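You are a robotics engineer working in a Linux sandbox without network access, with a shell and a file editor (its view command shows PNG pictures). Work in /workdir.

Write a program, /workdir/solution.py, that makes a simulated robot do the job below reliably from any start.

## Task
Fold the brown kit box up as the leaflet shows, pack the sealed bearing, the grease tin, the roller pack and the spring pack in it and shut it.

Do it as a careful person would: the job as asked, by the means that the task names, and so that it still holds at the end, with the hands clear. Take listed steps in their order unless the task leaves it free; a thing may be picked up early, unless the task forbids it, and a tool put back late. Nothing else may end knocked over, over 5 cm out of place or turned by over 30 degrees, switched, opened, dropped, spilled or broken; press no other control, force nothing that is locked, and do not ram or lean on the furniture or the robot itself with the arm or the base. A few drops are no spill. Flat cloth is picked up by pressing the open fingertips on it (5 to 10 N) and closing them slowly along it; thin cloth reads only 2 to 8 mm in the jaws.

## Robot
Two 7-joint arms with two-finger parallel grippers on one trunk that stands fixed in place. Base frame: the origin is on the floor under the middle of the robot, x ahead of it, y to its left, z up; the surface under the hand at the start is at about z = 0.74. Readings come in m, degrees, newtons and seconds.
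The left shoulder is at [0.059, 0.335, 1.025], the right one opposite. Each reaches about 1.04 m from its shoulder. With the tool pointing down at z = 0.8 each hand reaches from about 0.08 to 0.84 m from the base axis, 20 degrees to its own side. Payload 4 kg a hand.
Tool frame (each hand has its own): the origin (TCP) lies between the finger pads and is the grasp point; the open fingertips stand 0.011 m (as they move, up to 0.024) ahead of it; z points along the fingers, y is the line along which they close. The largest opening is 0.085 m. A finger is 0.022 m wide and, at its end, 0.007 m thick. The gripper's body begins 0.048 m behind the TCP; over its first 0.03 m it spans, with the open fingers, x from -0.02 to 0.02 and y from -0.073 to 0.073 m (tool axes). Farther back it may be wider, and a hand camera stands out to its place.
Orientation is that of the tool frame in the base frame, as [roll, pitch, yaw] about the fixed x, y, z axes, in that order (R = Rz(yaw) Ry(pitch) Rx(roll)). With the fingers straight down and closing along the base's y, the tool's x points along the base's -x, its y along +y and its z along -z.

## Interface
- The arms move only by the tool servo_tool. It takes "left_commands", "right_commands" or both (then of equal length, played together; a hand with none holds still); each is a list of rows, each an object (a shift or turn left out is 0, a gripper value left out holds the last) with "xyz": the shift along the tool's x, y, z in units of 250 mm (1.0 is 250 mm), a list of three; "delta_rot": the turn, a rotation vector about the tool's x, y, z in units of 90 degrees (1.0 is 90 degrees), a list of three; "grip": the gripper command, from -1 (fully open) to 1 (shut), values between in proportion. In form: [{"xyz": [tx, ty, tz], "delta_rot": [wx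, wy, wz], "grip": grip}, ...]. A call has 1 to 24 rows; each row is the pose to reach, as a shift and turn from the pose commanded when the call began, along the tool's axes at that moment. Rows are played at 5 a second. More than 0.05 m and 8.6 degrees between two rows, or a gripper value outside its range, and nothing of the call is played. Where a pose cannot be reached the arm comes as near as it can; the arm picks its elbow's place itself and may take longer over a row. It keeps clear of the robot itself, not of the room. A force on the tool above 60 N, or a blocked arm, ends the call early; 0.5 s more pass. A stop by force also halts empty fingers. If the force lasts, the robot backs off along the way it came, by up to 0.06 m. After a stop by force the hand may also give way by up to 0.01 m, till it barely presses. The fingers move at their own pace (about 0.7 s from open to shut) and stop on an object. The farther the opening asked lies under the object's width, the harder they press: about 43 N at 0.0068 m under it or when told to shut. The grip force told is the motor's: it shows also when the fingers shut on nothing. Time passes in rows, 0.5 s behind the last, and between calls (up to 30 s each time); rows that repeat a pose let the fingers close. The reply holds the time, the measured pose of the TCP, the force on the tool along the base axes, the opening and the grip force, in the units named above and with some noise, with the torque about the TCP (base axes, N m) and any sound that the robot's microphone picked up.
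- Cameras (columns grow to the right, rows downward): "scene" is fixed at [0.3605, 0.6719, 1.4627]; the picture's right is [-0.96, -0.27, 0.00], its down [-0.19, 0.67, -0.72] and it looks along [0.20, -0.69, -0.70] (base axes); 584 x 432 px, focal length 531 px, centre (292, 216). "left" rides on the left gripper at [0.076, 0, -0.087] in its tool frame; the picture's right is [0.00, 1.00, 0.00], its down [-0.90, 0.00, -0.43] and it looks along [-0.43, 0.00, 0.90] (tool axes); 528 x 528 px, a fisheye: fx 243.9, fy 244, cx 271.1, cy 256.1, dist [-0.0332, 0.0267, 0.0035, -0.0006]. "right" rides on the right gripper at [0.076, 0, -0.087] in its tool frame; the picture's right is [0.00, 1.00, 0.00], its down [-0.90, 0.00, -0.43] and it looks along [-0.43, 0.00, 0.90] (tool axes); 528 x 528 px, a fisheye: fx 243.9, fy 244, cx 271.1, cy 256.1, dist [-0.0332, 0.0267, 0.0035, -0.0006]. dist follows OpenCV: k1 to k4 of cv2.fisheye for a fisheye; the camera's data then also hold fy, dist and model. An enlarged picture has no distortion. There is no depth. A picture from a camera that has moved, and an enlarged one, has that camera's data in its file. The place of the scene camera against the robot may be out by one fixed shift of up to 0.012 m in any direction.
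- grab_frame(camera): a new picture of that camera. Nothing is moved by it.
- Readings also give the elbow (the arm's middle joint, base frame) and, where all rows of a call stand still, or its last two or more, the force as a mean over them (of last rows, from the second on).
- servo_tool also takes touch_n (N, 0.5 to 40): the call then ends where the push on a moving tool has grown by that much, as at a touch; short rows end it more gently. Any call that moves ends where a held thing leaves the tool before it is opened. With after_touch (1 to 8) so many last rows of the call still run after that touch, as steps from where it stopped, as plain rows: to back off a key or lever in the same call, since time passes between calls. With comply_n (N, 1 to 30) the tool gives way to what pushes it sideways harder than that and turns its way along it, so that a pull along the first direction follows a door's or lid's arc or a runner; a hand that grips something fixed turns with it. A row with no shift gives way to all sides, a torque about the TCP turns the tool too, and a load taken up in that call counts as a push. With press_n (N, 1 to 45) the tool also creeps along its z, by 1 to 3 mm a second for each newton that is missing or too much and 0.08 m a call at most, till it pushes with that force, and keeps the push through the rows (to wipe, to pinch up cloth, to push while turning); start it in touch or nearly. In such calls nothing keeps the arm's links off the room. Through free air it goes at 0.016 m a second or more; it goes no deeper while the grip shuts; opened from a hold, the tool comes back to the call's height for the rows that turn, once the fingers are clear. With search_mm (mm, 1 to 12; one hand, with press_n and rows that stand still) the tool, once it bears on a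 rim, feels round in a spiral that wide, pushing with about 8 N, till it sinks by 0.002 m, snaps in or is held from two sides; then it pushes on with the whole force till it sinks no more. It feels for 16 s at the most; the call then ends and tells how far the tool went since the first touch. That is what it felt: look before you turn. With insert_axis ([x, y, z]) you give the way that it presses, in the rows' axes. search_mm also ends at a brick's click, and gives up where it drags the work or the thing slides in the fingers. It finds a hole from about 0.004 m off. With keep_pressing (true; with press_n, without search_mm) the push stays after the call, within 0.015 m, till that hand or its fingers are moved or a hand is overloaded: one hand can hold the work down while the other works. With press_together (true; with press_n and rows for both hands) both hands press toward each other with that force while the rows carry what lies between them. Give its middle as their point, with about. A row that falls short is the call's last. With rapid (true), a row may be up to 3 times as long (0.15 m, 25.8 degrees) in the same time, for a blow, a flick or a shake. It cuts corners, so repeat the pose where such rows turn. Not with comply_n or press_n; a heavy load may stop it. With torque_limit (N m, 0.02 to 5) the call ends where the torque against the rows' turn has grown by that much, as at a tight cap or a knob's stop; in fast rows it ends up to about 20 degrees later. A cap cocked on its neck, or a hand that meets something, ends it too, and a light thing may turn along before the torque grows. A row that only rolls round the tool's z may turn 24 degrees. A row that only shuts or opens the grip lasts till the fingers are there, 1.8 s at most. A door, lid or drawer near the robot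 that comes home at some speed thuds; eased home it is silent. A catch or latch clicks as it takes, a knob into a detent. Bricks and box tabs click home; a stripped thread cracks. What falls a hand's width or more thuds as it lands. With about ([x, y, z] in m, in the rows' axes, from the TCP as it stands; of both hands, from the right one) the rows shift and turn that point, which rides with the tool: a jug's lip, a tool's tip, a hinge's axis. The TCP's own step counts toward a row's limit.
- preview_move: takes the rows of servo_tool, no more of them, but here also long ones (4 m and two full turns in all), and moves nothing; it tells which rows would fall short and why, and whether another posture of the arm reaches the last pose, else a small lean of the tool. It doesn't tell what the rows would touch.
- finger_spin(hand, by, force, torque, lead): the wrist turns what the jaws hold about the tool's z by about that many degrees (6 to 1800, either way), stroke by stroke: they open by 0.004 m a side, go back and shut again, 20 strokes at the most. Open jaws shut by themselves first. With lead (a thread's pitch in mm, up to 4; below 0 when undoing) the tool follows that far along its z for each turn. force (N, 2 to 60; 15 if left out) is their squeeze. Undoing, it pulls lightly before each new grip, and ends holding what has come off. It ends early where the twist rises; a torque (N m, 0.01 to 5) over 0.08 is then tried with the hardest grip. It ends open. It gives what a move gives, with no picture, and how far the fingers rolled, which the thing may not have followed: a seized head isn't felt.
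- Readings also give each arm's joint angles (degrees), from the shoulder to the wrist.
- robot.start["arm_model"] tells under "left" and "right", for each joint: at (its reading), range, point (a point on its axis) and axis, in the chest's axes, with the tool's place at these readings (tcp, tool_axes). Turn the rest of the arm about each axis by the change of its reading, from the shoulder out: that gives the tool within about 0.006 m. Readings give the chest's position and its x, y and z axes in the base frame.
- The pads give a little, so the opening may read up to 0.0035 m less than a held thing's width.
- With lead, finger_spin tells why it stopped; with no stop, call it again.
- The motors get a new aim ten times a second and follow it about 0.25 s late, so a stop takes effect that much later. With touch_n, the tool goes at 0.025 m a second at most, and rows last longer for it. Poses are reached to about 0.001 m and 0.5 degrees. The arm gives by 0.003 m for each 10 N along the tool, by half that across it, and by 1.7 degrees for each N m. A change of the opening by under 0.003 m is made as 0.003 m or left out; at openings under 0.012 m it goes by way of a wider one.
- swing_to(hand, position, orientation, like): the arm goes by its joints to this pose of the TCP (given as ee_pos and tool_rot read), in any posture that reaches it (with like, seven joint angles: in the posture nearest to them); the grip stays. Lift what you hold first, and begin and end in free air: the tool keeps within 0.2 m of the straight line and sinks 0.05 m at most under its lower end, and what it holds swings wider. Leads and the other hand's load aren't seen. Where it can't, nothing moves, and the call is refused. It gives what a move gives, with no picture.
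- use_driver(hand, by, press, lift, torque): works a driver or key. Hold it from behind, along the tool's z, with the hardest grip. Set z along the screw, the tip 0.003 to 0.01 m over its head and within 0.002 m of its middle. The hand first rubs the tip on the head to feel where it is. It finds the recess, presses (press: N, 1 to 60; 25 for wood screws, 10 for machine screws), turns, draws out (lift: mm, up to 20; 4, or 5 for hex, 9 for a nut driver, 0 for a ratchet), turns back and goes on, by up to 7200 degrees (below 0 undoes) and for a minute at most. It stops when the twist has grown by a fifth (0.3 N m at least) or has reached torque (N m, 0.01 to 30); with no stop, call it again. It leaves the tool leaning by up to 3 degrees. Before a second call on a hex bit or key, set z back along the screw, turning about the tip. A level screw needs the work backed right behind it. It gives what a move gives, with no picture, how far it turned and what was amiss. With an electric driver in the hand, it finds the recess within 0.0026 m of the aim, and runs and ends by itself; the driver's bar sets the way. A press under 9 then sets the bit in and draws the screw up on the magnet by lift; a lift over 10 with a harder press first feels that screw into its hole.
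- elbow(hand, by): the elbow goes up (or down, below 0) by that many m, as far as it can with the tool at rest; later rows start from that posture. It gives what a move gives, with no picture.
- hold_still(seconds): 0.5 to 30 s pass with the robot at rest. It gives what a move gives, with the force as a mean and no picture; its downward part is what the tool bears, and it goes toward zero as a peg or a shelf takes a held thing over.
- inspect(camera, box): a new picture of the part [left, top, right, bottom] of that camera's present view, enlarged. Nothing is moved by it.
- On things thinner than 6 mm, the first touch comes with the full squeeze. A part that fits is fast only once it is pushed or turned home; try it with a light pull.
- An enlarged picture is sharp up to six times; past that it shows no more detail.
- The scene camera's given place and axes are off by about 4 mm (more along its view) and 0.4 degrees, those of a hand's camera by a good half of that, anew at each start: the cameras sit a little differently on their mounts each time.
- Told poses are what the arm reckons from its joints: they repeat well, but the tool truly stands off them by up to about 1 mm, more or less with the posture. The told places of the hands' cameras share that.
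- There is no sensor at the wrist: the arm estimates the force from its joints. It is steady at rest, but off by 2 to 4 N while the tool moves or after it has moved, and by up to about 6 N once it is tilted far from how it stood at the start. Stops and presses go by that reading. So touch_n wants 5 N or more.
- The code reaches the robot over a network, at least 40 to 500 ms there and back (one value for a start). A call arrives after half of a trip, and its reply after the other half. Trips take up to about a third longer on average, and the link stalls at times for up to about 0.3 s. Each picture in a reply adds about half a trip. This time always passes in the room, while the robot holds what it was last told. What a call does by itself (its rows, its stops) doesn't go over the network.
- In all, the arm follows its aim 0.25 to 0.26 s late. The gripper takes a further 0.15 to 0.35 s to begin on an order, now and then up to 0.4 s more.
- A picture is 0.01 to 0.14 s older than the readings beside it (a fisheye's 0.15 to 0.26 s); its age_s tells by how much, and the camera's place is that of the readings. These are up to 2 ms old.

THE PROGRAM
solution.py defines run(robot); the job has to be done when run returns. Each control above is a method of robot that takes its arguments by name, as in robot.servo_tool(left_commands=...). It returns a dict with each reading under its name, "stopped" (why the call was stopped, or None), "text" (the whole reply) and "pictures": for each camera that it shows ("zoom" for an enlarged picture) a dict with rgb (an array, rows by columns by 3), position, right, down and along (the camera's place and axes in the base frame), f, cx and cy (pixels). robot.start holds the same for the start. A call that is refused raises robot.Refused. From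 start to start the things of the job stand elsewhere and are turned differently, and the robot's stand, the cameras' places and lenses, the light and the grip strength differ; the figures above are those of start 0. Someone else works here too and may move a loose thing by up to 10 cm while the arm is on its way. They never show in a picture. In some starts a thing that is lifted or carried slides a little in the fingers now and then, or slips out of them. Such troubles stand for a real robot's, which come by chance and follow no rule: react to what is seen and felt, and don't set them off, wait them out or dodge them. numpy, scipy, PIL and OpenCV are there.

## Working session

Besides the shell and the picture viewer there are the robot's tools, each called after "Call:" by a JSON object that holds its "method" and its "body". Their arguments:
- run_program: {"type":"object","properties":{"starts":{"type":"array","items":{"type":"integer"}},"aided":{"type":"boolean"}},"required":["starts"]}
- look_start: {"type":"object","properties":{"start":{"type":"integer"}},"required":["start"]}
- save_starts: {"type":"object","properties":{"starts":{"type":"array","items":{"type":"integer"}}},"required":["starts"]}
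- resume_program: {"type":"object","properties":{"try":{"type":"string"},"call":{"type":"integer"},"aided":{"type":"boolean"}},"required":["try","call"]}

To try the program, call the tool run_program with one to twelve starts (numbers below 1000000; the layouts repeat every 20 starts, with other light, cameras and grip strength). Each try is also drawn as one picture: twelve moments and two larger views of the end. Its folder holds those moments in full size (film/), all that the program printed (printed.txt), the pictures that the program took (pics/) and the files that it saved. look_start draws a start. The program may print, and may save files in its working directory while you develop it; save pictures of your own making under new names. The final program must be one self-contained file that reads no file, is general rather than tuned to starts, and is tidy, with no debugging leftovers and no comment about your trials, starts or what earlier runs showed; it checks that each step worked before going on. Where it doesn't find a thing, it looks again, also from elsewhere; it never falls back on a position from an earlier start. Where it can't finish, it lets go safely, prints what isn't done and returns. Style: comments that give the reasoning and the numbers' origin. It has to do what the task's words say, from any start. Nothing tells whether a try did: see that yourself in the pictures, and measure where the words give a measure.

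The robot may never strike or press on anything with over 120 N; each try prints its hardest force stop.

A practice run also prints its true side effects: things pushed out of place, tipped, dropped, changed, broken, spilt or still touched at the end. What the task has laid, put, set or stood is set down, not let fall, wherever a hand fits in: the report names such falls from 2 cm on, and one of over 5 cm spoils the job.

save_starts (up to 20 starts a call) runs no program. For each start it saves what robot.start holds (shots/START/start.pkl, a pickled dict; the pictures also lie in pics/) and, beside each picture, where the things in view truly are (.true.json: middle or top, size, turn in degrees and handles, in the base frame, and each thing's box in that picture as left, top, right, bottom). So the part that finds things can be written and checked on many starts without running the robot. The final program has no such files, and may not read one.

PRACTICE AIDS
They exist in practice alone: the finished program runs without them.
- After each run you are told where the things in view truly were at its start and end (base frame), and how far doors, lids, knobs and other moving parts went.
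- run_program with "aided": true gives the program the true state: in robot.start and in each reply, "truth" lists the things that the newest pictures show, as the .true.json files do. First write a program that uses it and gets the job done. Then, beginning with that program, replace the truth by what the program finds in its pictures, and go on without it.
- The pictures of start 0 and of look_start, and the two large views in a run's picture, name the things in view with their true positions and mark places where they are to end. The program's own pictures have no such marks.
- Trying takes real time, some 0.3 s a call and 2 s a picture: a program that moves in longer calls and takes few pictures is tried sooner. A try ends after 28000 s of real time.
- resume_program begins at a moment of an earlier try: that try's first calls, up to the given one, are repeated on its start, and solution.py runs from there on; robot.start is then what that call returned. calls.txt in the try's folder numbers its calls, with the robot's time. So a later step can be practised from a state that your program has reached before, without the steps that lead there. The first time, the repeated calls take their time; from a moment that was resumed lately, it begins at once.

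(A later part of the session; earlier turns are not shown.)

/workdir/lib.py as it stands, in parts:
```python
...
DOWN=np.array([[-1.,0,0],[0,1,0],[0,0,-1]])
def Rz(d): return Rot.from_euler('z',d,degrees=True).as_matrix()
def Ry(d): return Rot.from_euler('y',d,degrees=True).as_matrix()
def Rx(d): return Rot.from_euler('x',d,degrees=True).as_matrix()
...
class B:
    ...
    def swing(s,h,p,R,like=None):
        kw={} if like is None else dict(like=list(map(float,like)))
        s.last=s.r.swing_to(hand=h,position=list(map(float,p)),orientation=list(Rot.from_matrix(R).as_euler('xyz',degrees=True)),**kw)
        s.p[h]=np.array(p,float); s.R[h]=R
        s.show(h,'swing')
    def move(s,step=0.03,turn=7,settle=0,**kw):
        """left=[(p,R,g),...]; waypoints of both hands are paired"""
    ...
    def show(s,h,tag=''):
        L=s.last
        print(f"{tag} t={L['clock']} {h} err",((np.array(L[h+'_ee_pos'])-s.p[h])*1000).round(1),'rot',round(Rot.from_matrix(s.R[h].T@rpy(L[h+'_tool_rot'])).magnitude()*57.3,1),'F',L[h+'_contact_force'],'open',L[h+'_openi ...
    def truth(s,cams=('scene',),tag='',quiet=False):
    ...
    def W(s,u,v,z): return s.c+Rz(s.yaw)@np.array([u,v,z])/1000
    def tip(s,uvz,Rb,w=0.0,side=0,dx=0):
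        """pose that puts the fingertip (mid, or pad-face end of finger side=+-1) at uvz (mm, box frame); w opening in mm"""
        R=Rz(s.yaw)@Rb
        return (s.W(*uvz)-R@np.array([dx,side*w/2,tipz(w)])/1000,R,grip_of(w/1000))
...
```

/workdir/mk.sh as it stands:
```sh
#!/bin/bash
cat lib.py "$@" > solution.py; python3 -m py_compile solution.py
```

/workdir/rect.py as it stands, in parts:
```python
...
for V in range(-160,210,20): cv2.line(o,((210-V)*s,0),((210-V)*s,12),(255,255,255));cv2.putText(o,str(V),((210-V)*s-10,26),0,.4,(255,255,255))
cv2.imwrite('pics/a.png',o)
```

Call:
{"method": "run_program", "body": {"starts": [4], "aided": true}}

```text
start 4: the program ran to its end; ended at 23 s after 22 calls; force stops 0; side effects: kit box is still touched; picture: runs/005_start4/film.png
truly, at the start (base frame, m): brown kit box middle [0.534, 0.189, 0.741], turned 180.0 degrees; sealed bearing middle [0.307, 0.395, 0.749], turned 117.0 degrees; brown kit box inside top [0.534, 0.188, 0.743], turned 180.0 degrees; grease tin middle [0.489, 0.473, 0.75], turned 3.0 degrees; roller pack middle [0.32, -0.149, 0.751], turned -150.0 degrees; spring pack middle [0.554, -0.24, 0.751], turned -163.0 degrees; brown kit box inner wall middle [0.535, 0.356, 0.741], turned to 0.0 degrees (shut 90.0, open 0.0); brown kit box right lid wing middle [0.437, -0.031, 0.741], turned to 0.0 degrees (shut 90.0, open 0.0); brown kit box wall top middle [0.535, 0.329, 0.741], turned to -0.0 degrees (shut 90.0, open 0.0); brown kit box right front ear middle [0.429, 0.302, 0.741], turned to -0.0 degrees (shut 90.0, open 0.0); brown kit box right back ear middle [0.428, 0.079, 0.741], turned to 0.0 degrees (shut 90.0, open 0.0); brown kit box front wall middle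 [0.535, 0.301, 0.741], turned to -0.0 degrees (shut 90.0, open 0.0); brown kit box lid middle [0.533, -0.028, 0.741], turned to 0.0 degrees (shut 90.0, open 0.0); brown kit box back wall middle [0.534, 0.078, 0.741], turned to -0.0 degrees (shut 90.0, open 0.0); brown kit box left front ear middle [0.641, 0.301, 0.741], turned to -0.0 degrees (shut 90.0, open 0.0); brown kit box lid flap middle [0.533, -0.129, 0.741], turned to 0.0 degrees (shut 90.0, open 0.0)
truly, at the end (base frame, m): brown kit box middle [0.535, 0.19, 0.741], turned 180.0 degrees; sealed bearing middle [0.307, 0.395, 0.749], turned 117.0 degrees; brown kit box inside top [0.535, 0.188, 0.743], turned 180.0 degrees; grease tin middle [0.489, 0.473, 0.75], turned 3.0 degrees; roller pack middle [0.32, -0.149, 0.751], turned -150.0 degrees; spring pack middle [0.554, -0.24, 0.751], turned -163.0 degrees; brown kit box back wall middle [0.534, 0.078, 0.741], turned to 0.1 degrees (shut 90.0, open 0.0); brown kit box right side middle [0.428, 0.19, 0.741], turned to 0.1 degrees (shut 90.0, open 0.0); brown kit box left back ear middle [0.64, 0.078, 0.742], turned to 0.1 degrees (shut 90.0, open 0.0); brown kit box left side middle [0.641, 0.189, 0.741], turned to 0.1 degrees (shut 90.0, open 0.0); brown kit box right front ear middle [0.429, 0.302, 0.742], turned to -0.0 degrees (shut 90.0, open 0.0); brown kit box right back ear middle [0.428, 0.079, 0.742], turned to 0.1 degrees (shut 90.0, open 0.0); brown kit box front wall middle [0.535, 0.301, 0.742], turned to -0.0 degrees (shut 90.0, open 0.0); brown kit box wall top middle [0.535, 0.329, 0.742], turned to -0.0 degrees (shut 90.0, open 0.0); brown kit box lid middle [0.534, -0.028, 0.742], turned to -0.1 degrees (shut 90.0, open 0.0); brown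 kit box inner wall middle [0.535, 0.356, 0.742], turned to -0.0 degrees (shut 90.0, open 0.0)
truly, parts that move: brown kit box inner wall turns from 90 (shut) to 0 (open) degrees: 0 at the start, 0 to 0 on the way, -0 at the end; brown kit box right lid wing turns from 90 (shut) to 0 (open) degrees: 0 at the start, 0 to 0 on the way, 0 at the end; brown kit box wall top turns from 90 (shut) to 0 (open) degrees: -0 at the start, -0 to -0 on the way, -0 at the end; brown kit box right front ear turns from 90 (shut) to 0 (open) degrees: -0 at the start, -0 to -0 on the way, -0 at the end; brown kit box right back ear turns from 90 (shut) to 0 (open) degrees: 0 at the start, 0 to 0.1 on the way, 0.1 at the end; brown kit box front wall turns from 90 (shut) to 0 (open) degrees: -0 at the start, -0 to -0 on the way, -0 at the end; brown kit box lid turns from 90 (shut) to 0 (open) degrees: 0 at the start, -0.1 to 0 on the way, -0.1 at the end; brown kit box back wall turns from 90 (shut) to 0 (open) degrees: -0 at the start, -0 to 0.1 on the way, 0.1 at the end
  TRUTH  ([0.534, 0.189, 0.741], 180.0, 0) {}
[[-0.      0.9962  0.0872]
 [ 1.      0.      0.    ]
 [-0.      0.0872 -0.9962]]
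 t=3.8 left err [ 0.3 -0.2 -0.2] rot 0.1 F [1.0, 0.7, -0.6] open 0.0851 q [  25   27    6  118   -2   31 -108]
 t=7.5 right err [ 0.3  0.3 13.2] rot 0.4 F [-6.6, -8.5, 21.9] open 0.0 q [ 17  61 -28  78  -5  29 156]
  TRUTH  ([0.534, 0.189, 0.741], 180.0, 0) {}
u-131 t=9.1 left err [0.2 0.3 0.1] rot 0.1 F [-0.1, 0.1, 0.1] open 0.0851 q [  23   38    5  119   -4   18 -106]
u-128 t=10.6 left err [-1.   0.2  1.1] rot 0.4 F [-0.3, 0.1, 3.0] open 0.0851 q [  23   38    5  119   -4   19 -106]
u-126 t=12.0 left err [-1.2  0.1  1.1] rot 0.4 F [-0.3, 1.9, 3.2] open 0.0851 q [  23   38    5  118   -4   19 -106]
  TRUTH  ([0.534, 0.189, 0.741], 180.0, 0) {}
a5 t=13.4 left err [-0.3  0.3 -0.4] rot 0.1 F [0.8, -0.8, -1.5] open 0.0851 q [  23   38    5  118   -4   19 -106]
  TRUTH  ([0.534, 0.189, 0.741], 180.0, 0) {}
a10 t=14.9 left err [-0.1 -0.4  0.4] rot 0.1 F [1.5, 0.5, -1.6] open 0.0851 q [  23   38    5  118   -4   20 -106]
  TRUTH  ([0.534, 0.19, 0.741], 180.0, 0) {}
a20 t=16.6 left err [-0.3  0.1  0.1] rot 0.1 F [1.2, 0.7, -1.3] open 0.0851 q [  23   37    5  118   -4   21 -105]
  TRUTH  ([0.534, 0.19, 0.741], 180.0, 0) {}
a30 t=18.3 left err [-0.1  0.2 -0.6] rot 0.1 F [-0.3, 0.0, -1.7] open 0.0851 q [  23   36    5  117   -4   23 -105]
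  TRUTH  ([0.534, 0.19, 0.741], 180.0, 0) {}
a45 t=20.1 left err [-0.2  0.2  0.1] rot 0.1 F [0.2, 0.2, -0.7] open 0.0851 q [  23   35    6  115   -4   25 -105]
  TRUTH  ([0.534, 0.19, 0.741], 180.0, 0) {}
a60 t=22.0 left err [-0.  -0.1  0.6] rot 0.1 F [1.2, 0.3, -0.6] open 0.0851 q [  22   35    6  113   -4   27 -105]
  TRUTH  ([0.535, 0.19, 0.741], 180.0, 0) {}
  TRUTH  ([0.535, 0.19, 0.741], 180.0, 0) {}
```

```bash
cd /workdir; cat > mont.py <<'E'
import cv2,numpy as np,sys,glob
# mont.py run cols size [crop l,t,r,b] names...
run=glob.glob(f'runs/{int(sys.argv[1]):03d}_*')[0]; cols=int(sys.argv[2]); size=int(sys.argv[3]); a=sys.argv[4:]
crop=None
if ',' in a[0]: crop=list(map(int,a[0].split(','))); a=a[1:]
fs=[]
for n in a: fs+=sorted(glob.glob(f'{run}/pics/{n}.png')+glob.glob(f'{run}/{n}.png'))
ims=[]
for f in fs:
    i=cv2.imread(f)
    if crop: i=i[crop[1]:crop[3],crop[0]:crop[2]]
    i=cv2.resize(i,(size,int(size*i.shape[0]/i.shape[1])),interpolation=cv2.INTER_AREA if size<i.shape[1] else cv2.INTER_CUBIC)
    cv2.putText(i,f.split('/')[-1][:-4],(3,14),0,.45,(0,0,255),1); ims.append(i)
H=max(i.shape[0] for i in ims)
ims=[cv2.copyMakeBorder(i,0,H-i.shape[0],0,0,0) for i in ims]
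while len(ims)%cols: ims.append(ims[0]*0)
cv2.imwrite('pics/a.png',np.vstack([np.hstack(ims[k:k+cols]) for k in range(0,len(ims),cols)]))
E
ls runs/005_start4/pics/*.png | xargs -n1 basename | tr '\n' ' '; python3 mont.py 5 2 500 100,230,260,390 '00[4-9]_left' '01[0-2]_left'
```

```text
000_left.png 000_right.png 000_scene.png 001_scene.png 006_left.png 011_left.png 013_left.png 015_left.png 018_left.png 020_left.png 022_left.png 025_left.png 026_scene.png 
```

View /workdir/pics/a.png

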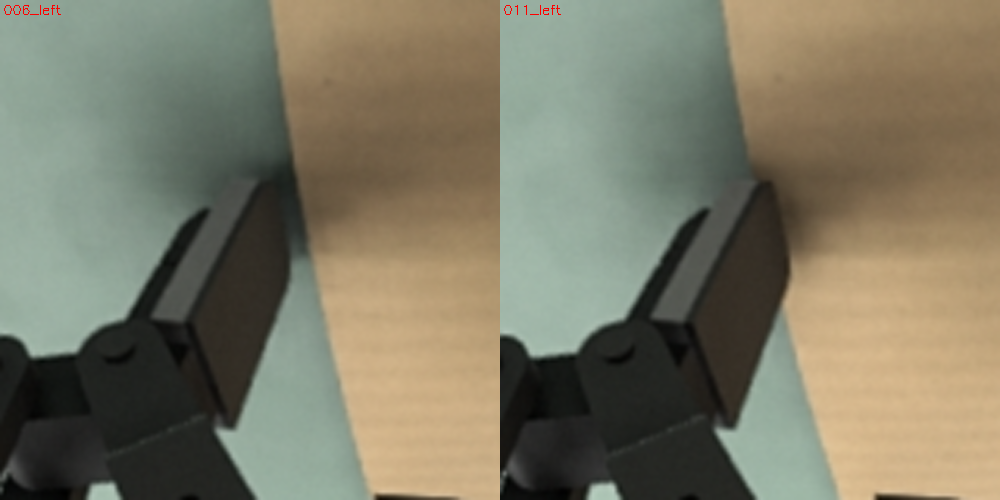

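```bash
cd /workdir; cat > e1.py <<'E'
def run(robot):
    b=B(robot); b.truth()
    Rh=Rx(30)@DOWN
    Rl=Ry(-4)@Rz(-90)@DOWN   # tool y = +u
    b.move(right=[b.tip((10,-50,60),Rh)],left=[b.tip((-140,10,80),Rl,85,-1)],settle=2)
    b.move(left=[b.tip((-135,10,3),Rl,85,-1)],right=[b.tip((10,-50,10),Rh)],settle=1)
    b.move(right=[b.tip((10,-50,-10),Rh)],settle=3,step=0.004); b.show('right')
    for z in (1,0,-1):
        b.move(left=[b.tip((-135,10,z),Rl,85,-1)],settle=3); b.show('left',f'z{z}')
    for u in (-130,-128,-126,-124):
        b.move(left=[b.tip((u,10,-1),Rl,85,-1)],settle=3); b.show('left',f'u{u}')
    b.truth(['left'])
    for a in (5,10,20,30,45,60):
        r=42.5
        b.move(left=[b.tip((-81.5-r*math.cos(math.radians(a)),10,-1+r*math.sin(math.radians(a))),Rl,85,-1)],settle=2,step=0.004); b.show('left',f'a{a}')
        b.truth(['left'])
    b.truth(['scene'])
E
./mk.sh e1.py
```

```text
(no output)
```

Call:
{"method": "run_program", "body": {"starts": [4], "aided": true}}

```text
start 4: the program ran to its end; ended at 29 s after 25 calls; force stops 0; side effects: kit box is still touched; picture: runs/006_start4/film.png
truly, at the start (base frame, m): brown kit box middle [0.534, 0.189, 0.741], turned 180.0 degrees; sealed bearing middle [0.307, 0.395, 0.749], turned 117.0 degrees; brown kit box inside top [0.534, 0.188, 0.743], turned 180.0 degrees; grease tin middle [0.489, 0.473, 0.75], turned 3.0 degrees; roller pack middle [0.32, -0.149, 0.751], turned -150.0 degrees; spring pack middle [0.554, -0.24, 0.751], turned -163.0 degrees; brown kit box inner wall middle [0.535, 0.356, 0.741], turned to 0.0 degrees (shut 90.0, open 0.0); brown kit box right lid wing middle [0.437, -0.031, 0.741], turned to 0.0 degrees (shut 90.0, open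 0.0); brown kit box wall top middle [0.535, 0.329, 0.741], turned to -0.0 degrees (shut 90.0, open 0.0); brown kit box right front ear middle [0.429, 0.302, 0.741], turned to -0.0 degrees (shut 90.0, open 0.0); brown kit box right back ear middle [0.428, 0.079, 0.741], turned to 0.0 degrees (shut 90.0, open 0.0); brown kit box front wall middle [0.535, 0.301, 0.741], turned to -0.0 degrees (shut 90.0, open 0.0); brown kit box lid middle [0.533, -0.028, 0.741], turned to 0.0 degrees (shut 90.0, open 0.0); brown kit box back wall middle [0.534, 0.078, 0.741], turned to -0.0 degrees (shut 90.0, open 0.0); brown kit box left front ear middle [0.641, 0.301, 0.741], turned to -0.0 degrees (shut 90.0, open 0.0); brown kit box lid flap middle [0.533, -0.129, 0.741], turned to 0.0 degrees (shut 90.0, open 0.0)
truly, at the end (base frame, m): brown kit box middle [0.54, 0.192, 0.741], turned 178.0 degrees; sealed bearing middle [0.307, 0.395, 0.749], turned 117.0 degrees; brown kit box inside top [0.54, 0.19, 0.743], turned 178.0 degrees; grease tin middle [0.489, 0.473, 0.75], turned 3.0 degrees; roller pack middle [0.32, -0.149, 0.751], turned -150.0 degrees; spring pack middle [0.554, -0.24, 0.751], turned -163.0 degrees; brown kit box back wall middle [0.536, 0.08, 0.741], turned to 0.1 degrees (shut 90.0, open 0.0); brown kit box right side middle [0.434, 0.195, 0.741], turned to 0.0 degrees (shut 90.0, open 0.0); brown kit box left back ear middle [0.642, 0.078, 0.742], turned to 0.1 degrees (shut 90.0, open 0.0); brown kit box left side middle [0.646, 0.188, 0.742], turned to 0.1 degrees (shut 90.0, open 0.0); brown kit box right front ear middle [0.437, 0.307, 0.742], turned to -0.0 degrees (shut 90.0, open 0.0); brown kit box front wall middle [0.543, 0.303, 0.742], turned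 to 0.0 degrees (shut 90.0, open 0.0); brown kit box right back ear middle [0.43, 0.084, 0.742], turned to 0.1 degrees (shut 90.0, open 0.0); brown kit box wall top middle [0.544, 0.331, 0.742], turned to 0.0 degrees (shut 90.0, open 0.0); brown kit box lid middle [0.533, -0.026, 0.742], turned to -0.1 degrees (shut 90.0, open 0.0); brown kit box inner wall middle [0.545, 0.358, 0.742], turned to 0.0 degrees (shut 90.0, open 0.0)
truly, parts that move: brown kit box inner wall turns from 90 (shut) to 0 (open) degrees: 0 at the start, 0 to 0 on the way, 0 at the end; brown kit box right lid wing turns from 90 (shut) to 0 (open) degrees: 0 at the start, 0 to 0 on the way, 0 at the end; brown kit box wall top turns from 90 (shut) to 0 (open) degrees: -0 at the start, -0 to -0 on the way, 0 at the end; brown kit box right front ear turns from 90 (shut) to 0 (open) degrees: -0 at the start, -0 to -0 on the way, -0 at the end; brown kit box right back ear turns from 90 (shut) to 0 (open) degrees: 0 at the start, 0 to 0.1 on the way, 0.1 at the end; brown kit box front wall turns from 90 (shut) to 0 (open) degrees: -0 at the start, -0 to -0 on the way, 0 at the end; brown kit box lid turns from 90 (shut) to 0 (open) degrees: 0 at the start, -0.2 to 0 on the way, -0.1 at the end; brown kit box back wall turns from 90 (shut) to 0 (open) degrees: -0 at the start, -0 to 0.2 on the way, 0.1 at the end
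  TRUTH  ([0.534, 0.189, 0.741], 180.0, 0) {}
 t=7.5 right err [ 0.2  0.4 13.2] rot 0.4 F [-6.8, -8.1, 21.8] open 0.0 q [ 18  60 -28  79  -5  28 156]
z1 t=8.9 left err [-0.2 -0.1 -0. ] rot 0.1 F [2.0, 0.7, 0.7] open 0.0851 q [  23   38    4  119   -5   19 -105]
z0 t=10.4 left err [-0.7 -0.2  0.4] rot 0.1 F [1.9, -0.1, 0.9] open 0.0851 q [  23   39    4  119   -5   19 -105]
z-1 t=11.8 left err [0.3 0.  0.7] rot 0.2 F [2.1, 1.2, 2.4] open 0.0851 q [  23   39    4  119   -5   19 -105]
u-130 t=13.3 left err [-1.1 -0.2  0.6] rot 0.5 F [-1.8, 0.1, 2.5] open 0.0851 q [  23   39    4  118   -5   20 -105]
u-128 t=14.8 left err [-2.3 -0.3  0.6] rot 0.6 F [-4.5, -0.5, 3.3] open 0.0851 q [  22   39    4  118   -5   20 -105]
u-126 t=16.2 left err [-4.2 -0.3  0.4] rot 0.9 F [-6.6, 0.1, 4.2] open 0.0856 q [  22   39    4  117   -5   21 -104]
u-124 t=17.7 left err [-5.7 -0.1  0.1] rot 1.1 F [-8.9, 0.0, 3.5] open 0.0856 q [  22   39    4  117   -5   21 -104]
  TRUTH  ([0.535, 0.19, 0.741], 180.0, 0) {}
a5 t=19.3 left err [-5.   0.4 -1.9] rot 0.7 F [-5.8, -0.7, -1.3] open 0.0851 q [  22   39    4  117   -5   21 -104]
  TRUTH  ([0.537, 0.19, 0.741], 179.0, 0) {'Rs': 1.6}
a10 t=21.0 left err [-5.9  0.4 -2.3] rot 0.9 F [-6.8, -0.2, -1.7] open 0.0856 q [  22   39    4  117   -4   22 -104]
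  TRUTH  ([0.538, 0.191, 0.741], 179.0, 0) {'Rs': 5.4}
a20 t=22.6 left err [-0.7 -0.2  0. ] rot 0.3 F [1.7, 0.2, 0.2] open 0.0851 q [  22   38    5  116   -4   23 -104]
  TRUTH  ([0.54, 0.192, 0.741], 178.0, 0) {}
a30 t=24.4 left err [0.2 0.1 0.3] rot 0.3 F [0.6, 0.1, -1.2] open 0.0851 q [  21   37    5  115   -4   24 -102]
  TRUTH  ([0.54, 0.192, 0.741], 178.0, 0) {}
a45 t=26.3 left err [-0.1  0.4  0.3] rot 0.3 F [1.1, 0.1, -1.4] open 0.0851 q [  21   36    5  114   -4   26 -102]
  TRUTH  ([0.54, 0.192, 0.741], 178.0, 0) {}
a60 t=28.2 left err [0.5 0.3 0.2] rot 0.3 F [0.3, -0.8, -1.6] open 0.0851 q [  21   36    5  112   -4   28 -102]
  TRUTH  ([0.54, 0.192, 0.741], 178.0, 0) {}
  TRUTH  ([0.54, 0.192, 0.741], 178.0, 0) {}
```

```bash
cd /workdir; cat >> lib.py <<'E'
def hold(b,h,uvz,Rb,F,w=0.0,side=0,n=3):
    """press the fingertip down at uvz until the force on the tool is F (box axes)"""
    u,v,z=uvz
    b.move(**{h:[b.tip((u,v,z+10),Rb,w,side)]},settle=0)
    b.move(**{h:[b.tip((u,v,z-3),Rb,w,side)]},settle=2,step=0.005)
    Fw=Rz(b.yaw)@np.array(F,float)
    for i in range(n):
        e=np.array(b.last[h+'_contact_force'])-Fw
        b.move(**{h:[(b.p[h]+e/2500,b.R[h])]},settle=2,step=0.005)
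    b.show(h,'hold')
E
cat > e1.py <<'E'
def run(robot):
    b=B(robot); b.truth()
    Rh=Ry(10)@Rx(30)@DOWN
    Rl=Ry(-4)@Rz(-90)@DOWN   # tool y = +u
    b.move(right=[b.tip((30,0,60),Rh)],left=[b.tip((-140,0,80),Rl,85,-1)],settle=2)
    hold(b,'right',(30,0,5),Rh,(4,0,28))
    b.move(left=[b.tip((-135,0,5),Rl,85,-1),b.tip((-135,0,-1),Rl,85,-1)],settle=1)
    b.move(left=[b.tip((-122,0,-1),Rl,85,-1)],settle=2,step=0.004); b.show('left')
    for a in (10,20,30,45,60,75,90):
        r=40.5 if a<25 else 45
        b.move(left=[b.tip((-81.5-r*math.cos(math.radians(a)),0,-1+r*math.sin(math.radians(min(a,45)))),Rl,85,-1)],settle=2,step=0.004); b.show('left',f'a{a}')
        b.truth(['left'])
    b.move(left=[b.tip((-140,0,30),Rl,85,-1)],settle=2,step=0.01)
    b.truth(['left'])
    robot.hold_still(seconds=10)
    b.truth(['left','scene'])
E
./mk.sh e1.py
```

```text
(no output)
```

Call:
{"method": "run_program", "body": {"starts": [4], "aided": true}}

```text
start 4: the program ran to its end; ended at 41 s after 28 calls; force stops 0; side effects: kit box is still touched; picture: runs/007_start4/film.png
truly, at the start (base frame, m): brown kit box middle [0.534, 0.189, 0.741], turned 180.0 degrees; sealed bearing middle [0.307, 0.395, 0.749], turned 117.0 degrees; brown kit box inside top [0.534, 0.188, 0.743], turned 180.0 degrees; grease tin middle [0.489, 0.473, 0.75], turned 3.0 degrees; roller pack middle [0.32, -0.149, 0.751], turned -150.0 degrees; spring pack middle [0.554, -0.24, 0.751], turned -163.0 degrees; brown kit box inner wall middle [0.535, 0.356, 0.741], turned to 0.0 degrees (shut 90.0, open 0.0); brown kit box right lid wing middle [0.437, -0.031, 0.741], turned to 0.0 degrees (shut 90.0, open 0.0); brown kit box wall top middle [0.535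, 0.329, 0.741], turned to -0.0 degrees (shut 90.0, open 0.0); brown kit box right front ear middle [0.429, 0.302, 0.741], turned to -0.0 degrees (shut 90.0, open 0.0); brown kit box right back ear middle [0.428, 0.079, 0.741], turned to 0.0 degrees (shut 90.0, open 0.0); brown kit box front wall middle [0.535, 0.301, 0.741], turned to -0.0 degrees (shut 90.0, open 0.0); brown kit box lid middle [0.533, -0.028, 0.741], turned to 0.0 degrees (shut 90.0, open 0.0); brown kit box back wall middle [0.534, 0.078, 0.741], turned to -0.0 degrees (shut 90.0, open 0.0); brown kit box left front ear middle [0.641, 0.301, 0.741], turned to -0.0 degrees (shut 90.0, open 0.0); brown kit box lid flap middle [0.533, -0.129, 0.741], turned to 0.0 degrees (shut 90.0, open 0.0)
truly, at the end (base frame, m): brown kit box middle [0.534, 0.189, 0.741], turned 180.0 degrees; sealed bearing middle [0.307, 0.395, 0.749], turned 117.0 degrees; brown kit box inside top [0.534, 0.188, 0.743], turned 180.0 degrees; roller pack middle [0.32, -0.149, 0.751], turned -150.0 degrees; spring pack middle [0.554, -0.24, 0.751], turned -163.0 degrees; brown kit box right side middle [0.428, 0.19, 0.742], turned to 1.8 degrees (shut 90.0, open 0.0); brown kit box left side middle [0.641, 0.189, 0.741], turned to 0.1 degrees (shut 90.0, open 0.0); brown kit box back wall middle [0.534, 0.078, 0.741], turned to 0.1 degrees (shut 90.0, open 0.0); brown kit box right back ear middle [0.428, 0.079, 0.742], turned to 0.1 degrees (shut 90.0, open 0.0); brown kit box right front ear middle [0.429, 0.302, 0.742], turned to 0.0 degrees (shut 90.0, open 0.0); brown kit box left back ear middle [0.64, 0.078, 0.742], turned to 0.1 degrees (shut 90.0, open 0.0); brown kit box front wall middle [0.535, 0.301, 0.742],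 turned to 0.0 degrees (shut 90.0, open 0.0); brown kit box left front ear middle [0.641, 0.301, 0.742], turned to 0.0 degrees (shut 90.0, open 0.0); brown kit box wall top middle [0.535, 0.329, 0.742], turned to -0.0 degrees (shut 90.0, open 0.0); brown kit box inner wall middle [0.535, 0.356, 0.742], turned to -0.0 degrees (shut 90.0, open 0.0); brown kit box lid middle [0.533, -0.028, 0.742], turned to -0.1 degrees (shut 90.0, open 0.0)
truly, parts that move: brown kit box inner wall turns from 90 (shut) to 0 (open) degrees: 0 at the start, 0 to 0 on the way, -0 at the end; brown kit box right lid wing turns from 90 (shut) to 0 (open) degrees: 0 at the start, 0 to 0 on the way, 0 at the end; brown kit box wall top turns from 90 (shut) to 0 (open) degrees: -0 at the start, -0 to -0 on the way, -0 at the end; brown kit box right front ear turns from 90 (shut) to 0 (open) degrees: -0 at the start, -0 to -0 on the way, 0 at the end; brown kit box right back ear turns from 90 (shut) to 0 (open) degrees: 0 at the start, 0 to 0.1 on the way, 0.1 at the end; brown kit box front wall turns from 90 (shut) to 0 (open) degrees: -0 at the start, -0 to -0 on the way, 0 at the end; brown kit box lid turns from 90 (shut) to 0 (open) degrees: 0 at the start, -0.1 to 0 on the way, -0.1 at the end; brown kit box back wall turns from 90 (shut) to 0 (open) degrees: -0 at the start, -0 to 0.1 on the way, 0.1 at the end
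  TRUTH  ([0.534, 0.189, 0.741], 180.0, 0) {}
hold t=10.8 right err [ 5.9  4.9 19.3] rot 1.9 F [2.1, -1.2, 21.8] open 0.0 q [ 26  67 -15  57 -23  49 161]
 t=14.3 left err [-7.9 -0.4 -0. ] rot 1.3 F [-11.6, 0.3, 7.3] open 0.0856 q [  24   40    4  116   -5   22 -106]
a10 t=15.8 left err [-8.4 -0.4 -2.9] rot 1.0 F [-10.2, -1.6, -2.1] open 0.0856 q [  24   39    5  116   -5   22 -106]
  TRUTH  ([0.534, 0.189, 0.741], 180.0, 0) {'Rs': 4.4}
a20 t=17.4 left err [-9.  -0.3 -3.3] rot 1.0 F [-10.9, -1.2, -3.5] open 0.0856 q [  24   38    5  116   -5   23 -106]
  TRUTH  ([0.534, 0.189, 0.741], 180.0, 0) {'Rs': 12.3}
a30 t=19.3 left err [ 0.   0.2 -0.3] rot 0.3 F [0.4, 0.1, -0.6] open 0.0851 q [  24   37    6  115   -5   24 -106]
  TRUTH  ([0.535, 0.189, 0.741], 180.0, 0) {'Rs': 1.7}
a45 t=21.3 left err [ 0.4  0.4 -0.1] rot 0.3 F [1.1, 0.2, -0.7] open 0.0851 q [  23   36    4  114   -2   27 -108]
  TRUTH  ([0.535, 0.189, 0.741], 180.0, 0) {'Rs': 1.7}
a60 t=23.2 left err [ 0.1  0.4 -0.2] rot 0.3 F [-0.5, 1.0, -0.1] open 0.0851 q [  22   37    4  112   -2   28 -107]
  TRUTH  ([0.534, 0.189, 0.741], 180.0, 0) {'Rs': 1.7}
a75 t=25.0 left err [-0.4 -0.1 -0.1] rot 0.3 F [1.2, 0.1, -0.1] open 0.0851 q [  22   38    4  110   -2   29 -107]
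  TRUTH  ([0.534, 0.189, 0.741], 180.0, 0) {'Rs': 1.7}
a90 t=26.9 left err [-0.9  0.1  0.2] rot 0.2 F [-3.2, 0.0, 0.0] open 0.0847 q [  22   38    4  108   -3   30 -106]
  TRUTH  ([0.534, 0.189, 0.741], 180.0, 0) {'Rs': 1.7}
  TRUTH  ([0.534, 0.189, 0.741], 180.0, 0) {'Rs': 1.7}
  TRUTH  ([0.534, 0.189, 0.741], 180.0, 0) {'Rs': 1.8}
```

```bash
cd /workdir; cat > e1.py <<'E'
def run(robot):
    b=B(robot); b.truth()
    Rh=Ry(10)@Rx(30)@DOWN
    Rl=Ry(-4)@Rz(-90)@DOWN   # tool y = +u
    b.move(right=[b.tip((50,0,60),Rh)],left=[b.tip((-140,0,80),Rl,85,-1)],settle=2)
    hold(b,'right',(50,0,5),Rh,(4,0,28))
    b.move(left=[b.tip((-135,0,5),Rl,85,-1),b.tip((-135,0,-1),Rl,85,-1)],settle=1)
    b.move(left=[b.tip((-122,0,-1),Rl,85,-1)],settle=2,step=0.004)
    for u,z in ((-119.5,13),(-115,22),(-108,28),(-100,31),(-90,33)):
        b.move(left=[b.tip((u,0,z),Rl,85,-1)],settle=2,step=0.004); b.show('left',f'{u}')
        b.truth(['left'])
    b.move(left=[b.tip((-135,0,33),Rl,85,-1)],settle=2,step=0.01)
    b.truth(['left'])
    Rl=Ry(-20)@Rz(-90)@DOWN
    for u in (-82,-68,-56):
        b.move(left=[b.tip((-135,0,20),Rl,85,-1),b.tip((-110,0,25),Rl,85,-1),b.tip((u,0,33),Rl,85,-1)],settle=2,step=0.01); b.show('left',f'{u}')
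        b.truth(['left'])
        b.move(left=[b.tip((-135,0,33),Rl,85,-1)],settle=2,step=0.01)
        b.truth(['left'])
    robot.hold_still(seconds=20)
    b.truth(['left','scene'])
E
./mk.sh e1.py
```

```text
(no output)
```

Call:
{"method": "run_program", "body": {"starts": [4], "aided": true}}

```text
start 4: the program ran to its end; ended at 65 s after 36 calls; force stops 0; side effects: kit box is still touched; picture: runs/008_start4/film.png
truly, at the start (base frame, m): brown kit box middle [0.534, 0.189, 0.741], turned 180.0 degrees; sealed bearing middle [0.307, 0.395, 0.749], turned 117.0 degrees; brown kit box inside top [0.534, 0.188, 0.743], turned 180.0 degrees; grease tin middle [0.489, 0.473, 0.75], turned 3.0 degrees; roller pack middle [0.32, -0.149, 0.751], turned -150.0 degrees; spring pack middle [0.554, -0.24, 0.751], turned -163.0 degrees; brown kit box inner wall middle [0.535, 0.356, 0.741], turned to 0.0 degrees (shut 90.0, open 0.0); brown kit box right lid wing middle [0.437, -0.031, 0.741], turned to 0.0 degrees (shut 90.0, open 0.0); brown kit box wall top middle [0.535, 0.329, 0.741], turned to -0.0 degrees (shut 90.0, open 0.0); brown kit box right front ear middle [0.429, 0.302, 0.741], turned to -0.0 degrees (shut 90.0, open 0.0); brown kit box right back ear middle [0.428, 0.079, 0.741], turned to 0.0 degrees (shut 90.0, open 0.0); brown kit box front wall middle [0.535, 0.301, 0.741], turned to -0.0 degrees (shut 90.0, open 0.0); brown kit box lid middle [0.533, -0.028, 0.741], turned to 0.0 degrees (shut 90.0, open 0.0); brown kit box back wall middle [0.534, 0.078, 0.741], turned to -0.0 degrees (shut 90.0, open 0.0); brown kit box left front ear middle [0.641, 0.301, 0.741], turned to -0.0 degrees (shut 90.0,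 open 0.0); brown kit box lid flap middle [0.533, -0.129, 0.741], turned to 0.0 degrees (shut 90.0, open 0.0)
truly, at the end (base frame, m): brown kit box middle [0.536, 0.19, 0.741], turned 179.0 degrees; sealed bearing middle [0.307, 0.395, 0.749], turned 117.0 degrees; brown kit box inside top [0.536, 0.188, 0.743], turned 179.0 degrees; grease tin middle [0.489, 0.473, 0.75], turned 3.0 degrees; roller pack middle [0.32, -0.149, 0.751], turned -150.0 degrees; spring pack middle [0.554, -0.24, 0.751], turned -163.0 degrees; brown kit box right side middle [0.444, 0.191, 0.764], turned to 65.9 degrees (shut 90.0, open 0.0); brown kit box left side middle [0.642, 0.188, 0.742], turned to 0.4 degrees (shut 90.0, open 0.0); brown kit box left back ear middle [0.64, 0.078, 0.742], turned to 0.1 degrees (shut 90.0, open 0.0); brown kit box back wall middle [0.534, 0.079, 0.741], turned to 0.1 degrees (shut 90.0, open 0.0); brown kit box right back ear middle [0.443, 0.081, 0.764], turned to 0.1 degrees (shut 90.0, open 0.0); brown kit box right front ear middle [0.446, 0.304, 0.764], turned to -0.0 degrees (shut 90.0, open 0.0); brown kit box front wall middle [0.537, 0.301, 0.742], turned to 0.0 degrees (shut 90.0, open 0.0); brown kit box left front ear middle [0.643, 0.301, 0.742], turned to -0.0 degrees (shut 90.0, open 0.0); brown kit box wall top middle [0.538, 0.329, 0.742], turned to -0.0 degrees (shut 90.0, open 0.0); brown kit box inner wall middle [0.538, 0.357, 0.742], turned to -0.0 degrees (shut 90.0, open 0.0)
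truly, parts that move: brown kit box inner wall turns from 90 (shut) to 0 (open) degrees: 0 at the start, 0 to 0 on the way, -0 at the end; brown kit box right lid wing turns from 90 (shut) to 0 (open) degrees: 0 at the start, 0 to 0 on the way, 0 at the end; brown kit box wall top turns from 90 (shut) to 0 (open) degrees: -0 at the start, -0 to -0 on the way, -0 at the end; brown kit box right front ear turns from 90 (shut) to 0 (open) degrees: -0 at the start, -0 to -0 on the way, -0 at the end; brown kit box right back ear turns from 90 (shut) to 0 (open) degrees: 0 at the start, 0 to 0.1 on the way, 0.1 at the end; brown kit box front wall turns from 90 (shut) to 0 (open) degrees: -0 at the start, -0 to -0 on the way, 0 at the end; brown kit box lid turns from 90 (shut) to 0 (open) degrees: 0 at the start, 0 to 0 on the way, 0 at the end; brown kit box back wall turns from 90 (shut) to 0 (open) degrees: -0 at the start, -0 to 0.1 on the way, 0.1 at the end
  TRUTH  ([0.534, 0.189, 0.741], 180.0, 0) {}
hold t=10.8 right err [ 6.   4.6 19.4] rot 1.8 F [1.5, -1.9, 21.8] open 0.0 q [ 26  69 -14  51 -23  53 160]
-119.5 t=16.1 left err [-8.7  0.2 -3.4] rot 1.0 F [-11.0, 0.7, -2.5] open 0.0856 q [  24   38    5  116   -4   23 -106]
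  TRUTH  ([0.535, 0.19, 0.741], 180.0, 0) {'Rs': 12.2}
-115 t=18.0 left err [-10.   -0.4  -2.5] rot 1.4 F [-13.8, -1.7, -0.6] open 0.0856 q [  24   37    5  115   -4   26 -106]
  TRUTH  ([0.535, 0.19, 0.741], 179.0, 0) {'Rs': 25.0}
-108 t=19.9 left err [-11.9  -1.1  -0.5] rot 1.7 F [-15.4, -3.0, 5.8] open 0.0856 q [  23   37    5  113   -4   28 -105]
  TRUTH  ([0.536, 0.19, 0.741], 179.0, 0) {'Rs': 36.5}
-100 t=21.7 left err [-13.2  -0.9   3.8] rot 2.5 F [-20.1, -1.0, 14.8] open 0.0856 q [  22   37    3  111   -3   31 -106]
  TRUTH  ([0.536, 0.19, 0.741], 179.0, 0) {'Rs': 48.8}
-90 t=23.5 left err [-6.5 -1.2 11.3] rot 2.5 F [-14.5, 1.2, 28.1] open 0.0856 q [  21   37    3  107   -3   35 -105]
  TRUTH  ([0.536, 0.19, 0.741], 179.0, 0) {'Rs': 71.5}
  TRUTH  ([0.536, 0.19, 0.741], 179.0, 0) {'Rs': 34.7}
-82 t=28.9 left err [-3.2  0.5 -0.7] rot 0.8 F [-4.0, -0.6, -1.1] open 0.0856 q [  33   33   14  124   -1    6 -111]
  TRUTH  ([0.536, 0.19, 0.741], 179.0, 0) {'Rs': 85.8}
  TRUTH  ([0.536, 0.19, 0.741], 179.0, 0) {'Rs': 42.6}
-68 t=34.6 left err [-3.5  1.  -2. ] rot 0.5 F [-3.8, -0.4, -1.7] open 0.0851 q [  32   34   13  122   -3    6 -108]
  TRUTH  ([0.536, 0.19, 0.741], 179.0, 0) {'Rs': 109.6}
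  TRUTH  ([0.536, 0.19, 0.741], 179.0, 0) {'Rs': 55.7}
-56 t=40.7 left err [-2.6  1.1 -0.6] rot 0.5 F [-4.0, 0.8, -1.3] open 0.0851 q [  30   35   12  120    1    8 -112]
  TRUTH  ([0.536, 0.19, 0.741], 179.0, 0) {'Rs': 127.5}
  TRUTH  ([0.536, 0.19, 0.741], 179.0, 0) {'Rs': 65.9}
  TRUTH  ([0.536, 0.19, 0.741], 179.0, 0) {'Rs': 65.9}
```

```bash
cd /workdir
cat > top.py <<'E'
import cv2,json,numpy as np,pickle
TP=json.load(open('true_poses.json'))
def proj(c,X):
    d=X-np.array(c['position']); x=d@np.array(c['right']);y=d@np.array(c['down']);z=d@np.array(c['along'])
    if c.get('model')=='fisheye':
        r=np.hypot(x,y);t=np.arctan2(r,z);k=c['dist'];td=t*(1+k[0]*t**2+k[1]*t**4+k[2]*t**6+k[3]*t**8)
        return c['cx']+c['f']*td*x/r,c['cy']+c['fy']*td*y/r
    return c['cx']+c['f']*x/z,c['cy']+c['f']*y/z
out=[]
for i in range(20):
    d=pickle.load(open(f'shots/{i}/start.pkl','rb'))
    x,y=np.meshgrid(np.arange(1.05,0.15,-0.003),np.arange(0.6,-0.6,-0.003),indexing='ij')
    X=np.stack([x,y,0.74+0*x],-1)
    c=d['pictures']['scene'];px,py=proj(c,X)
    o=cv2.remap(c['rgb'][...,::-1].copy(),px.astype('f4'),py.astype('f4'),cv2.INTER_LINEAR)
    for gx in (.3,.5,.7,.9):
        for gy in (-.4,-.2,0,.2,.4): cv2.circle(o,(int((0.6-gy)/.003),int((1.05-gx)/.003)),1,(0,0,255),-1)
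    cv2.putText(o,str(i),(5,20),0,.7,(0,0,255),2); out.append(o)
cv2.imwrite('pics/a.png',np.vstack([np.hstack(out[k:k+4]) for k in range(0,20,4)]))
E
python3 top.py
```

```text
(no output)
```

View /workdir/pics/a.png

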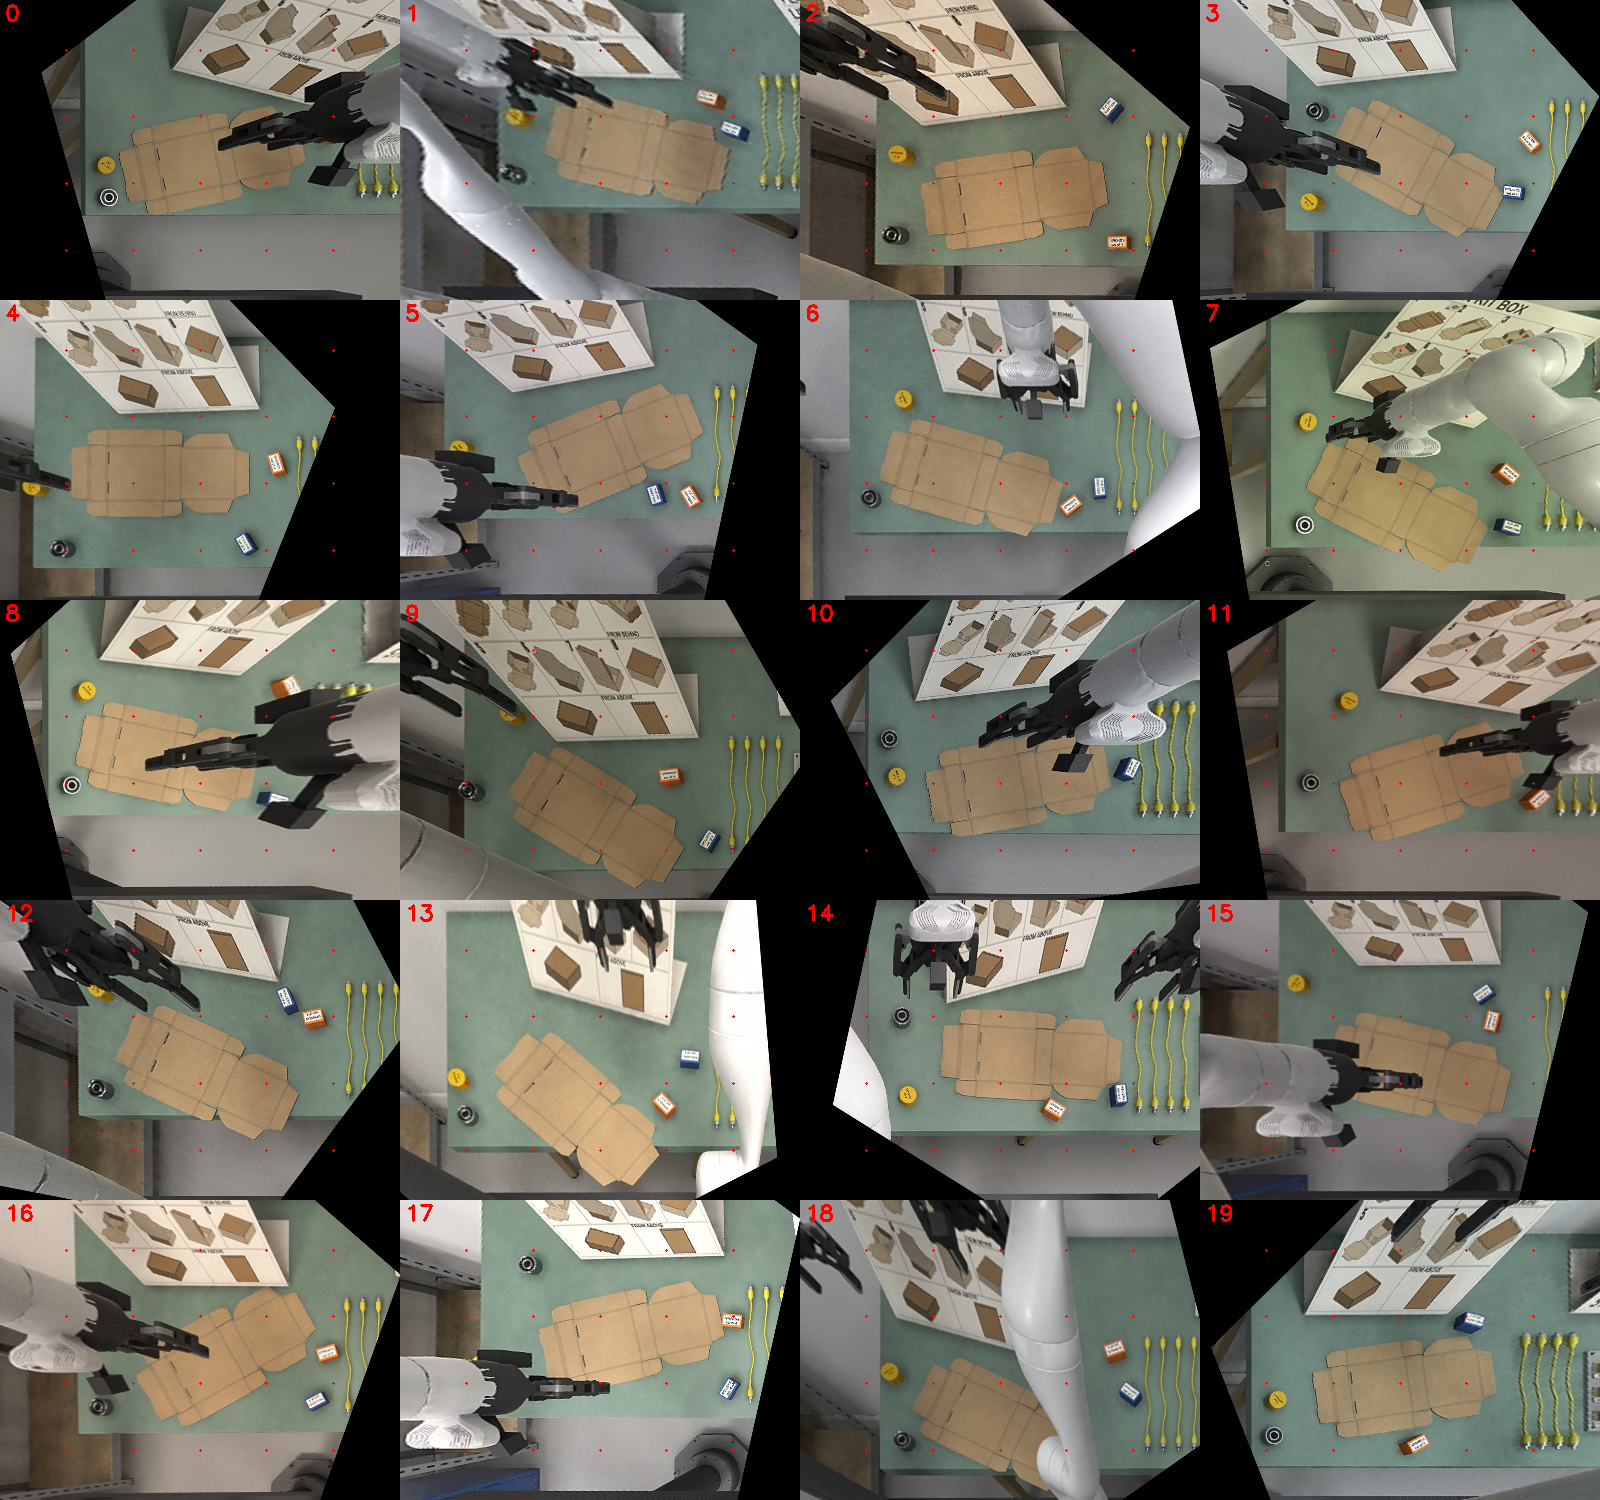

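```bash
cd /workdir
cat >> lib.py <<'E'
def ori(az,lu=0,lv=0): return Ry(lu)@Rx(-lv)@Rz(az-180)@DOWN
def sind(a): return math.sin(math.radians(a))
def cosd(a): return math.cos(math.radians(a))
def press(b,h,uv,Rb,F,z=3,n=2):
    """closed fingertip presses at uv with force F (box axes)"""
    u,v=uv
    lift=7*abs(Rb[2,1])+11*abs(Rb[2,0])
    b.move(**{h:[b.tip((u,v,z+lift+6),Rb)]},settle=2)
    tare=np.array(b.last[h+'_contact_force'])
    b.move(**{h:[b.tip((u,v,z+lift-F[2]/4),Rb)]},settle=2,step=0.005)
    Fw=Rz(b.yaw)@np.array(F,float)
    for i in range(n):
        e=np.array(b.last[h+'_contact_force'])-tare-Fw
        b.move(**{h:[(b.p[h]+e/1800,b.R[h])]},settle=2,step=0.005)
    b.show(h,'press')
def rise(b,h,z):
    p=b.p[h].copy(); p[2]=0.74+z/1000
    return (p,b.R[h])
E
cat > tray.py <<'E'
def ready(b):
    b.swing('left',b.W(-20,120,240),Rz(b.yaw)@ori(90),[20,25,0,105,0,45,-108])
    b.swing('right',b.W(0,-150,240),Rz(b.yaw)@ori(0),[15,25,0,105,0,45,15])
def side(b,s):
    Rh=ori(0,-s*10,-35)
    Rl=ori(90,s*4)
    b.move(left=[b.tip((s*137,0,90),Rl,85,s)],right=[b.tip((-s*40,0,70),Rh)])
    press(b,'right',(-s*40,0),Rh,(-s*4,0,24))
    b.move(left=[b.tip((s*137,0,6),Rl,85,s)])
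    b.move(left=[b.tip((s*137,0,-1),Rl,85,s),b.tip((s*122,0,-1),Rl,85,s)],settle=1,step=0.005); b.show('left','pre')
    arc=[b.tip((s*(81.5+r*cosd(a)),0,-1+r*sind(a)),Rl,85,s) for a,r in ((10,40.5),(20,41),(30,42),(45,44),(60,45),(75,44))]
    b.move(left=arc,step=0.005); b.show('left','lift'); b.truth(['left'])
    b.move(left=[b.tip((s*135,0,43),Rl,85,s),b.tip((s*135,0,70),Rl,85,s)],step=0.02)
    Rp=ori(90,s*10)
    b.move(left=[b.tip((s*140,0,70),Rl,0)],settle=2)
    b.truth(['left'])
    b.move(left=[b.tip((s*136,0,19),Rl,0)])
    arc=[b.tip((s*(81.5+r*cosd(a)+7+1.5*sind(a)),0,1.5+r*sind(a)-1.5*cosd(a)),Rl if a<90 else Rp) for a,r in ((40,40),(55,39),(70,38),(90,37),(110,37),(130,37),(150,37),(165,37))]
    b.move(left=arc,step=0.008,settle=1); b.show('left','over'); b.truth(['left'])
    b.move(left=arc[-2:2:-1]+[b.tip((s*112,0,45),Rp),b.tip((s*112,0,90),Rl)],step=0.015); b.truth(['left'])
    b.move(right=[rise(b,'right',110)])
def ear(b,h,s,e):
    """s=+1 far, e=+1 front"""
    R=ori(90*e); w=50; z=25; inner=-s*e
    P=lambda i,o,w=w,z=z: b.tip((s*(81.5-i),e*(83+o),z),R,w,inner)   # pad face of inner finger: i inward of the hinge, o beyond it
    b.move(**{h:[P(-24,35,z=80),P(-24,35)]})
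    b.move(**{h:[P(0,38),P(20,32),P(34,18),P(38,0),P(36,-18),P(32,-30)]},step=0.01); b.truth([h])
    b.move(**{h:[P(32,-32,36),P(20,-32,24),P(6,-32,10)]},step=0.004,settle=3); b.show(h,'pinch'); b.truth([h])
    b.move(**{h:[P(30,-32,40),P(30,-32,40,80)]},step=0.015); b.truth([h])
E
cat > e1.py <<'E'
def run(robot):
    b=B(robot); b.truth()
    ready(b)
    side(b,-1); b.truth(['left']); side(b,1)
    b.truth(['left','scene'])
E
./mk.sh tray.py e1.py
```

```text
(no output)
```

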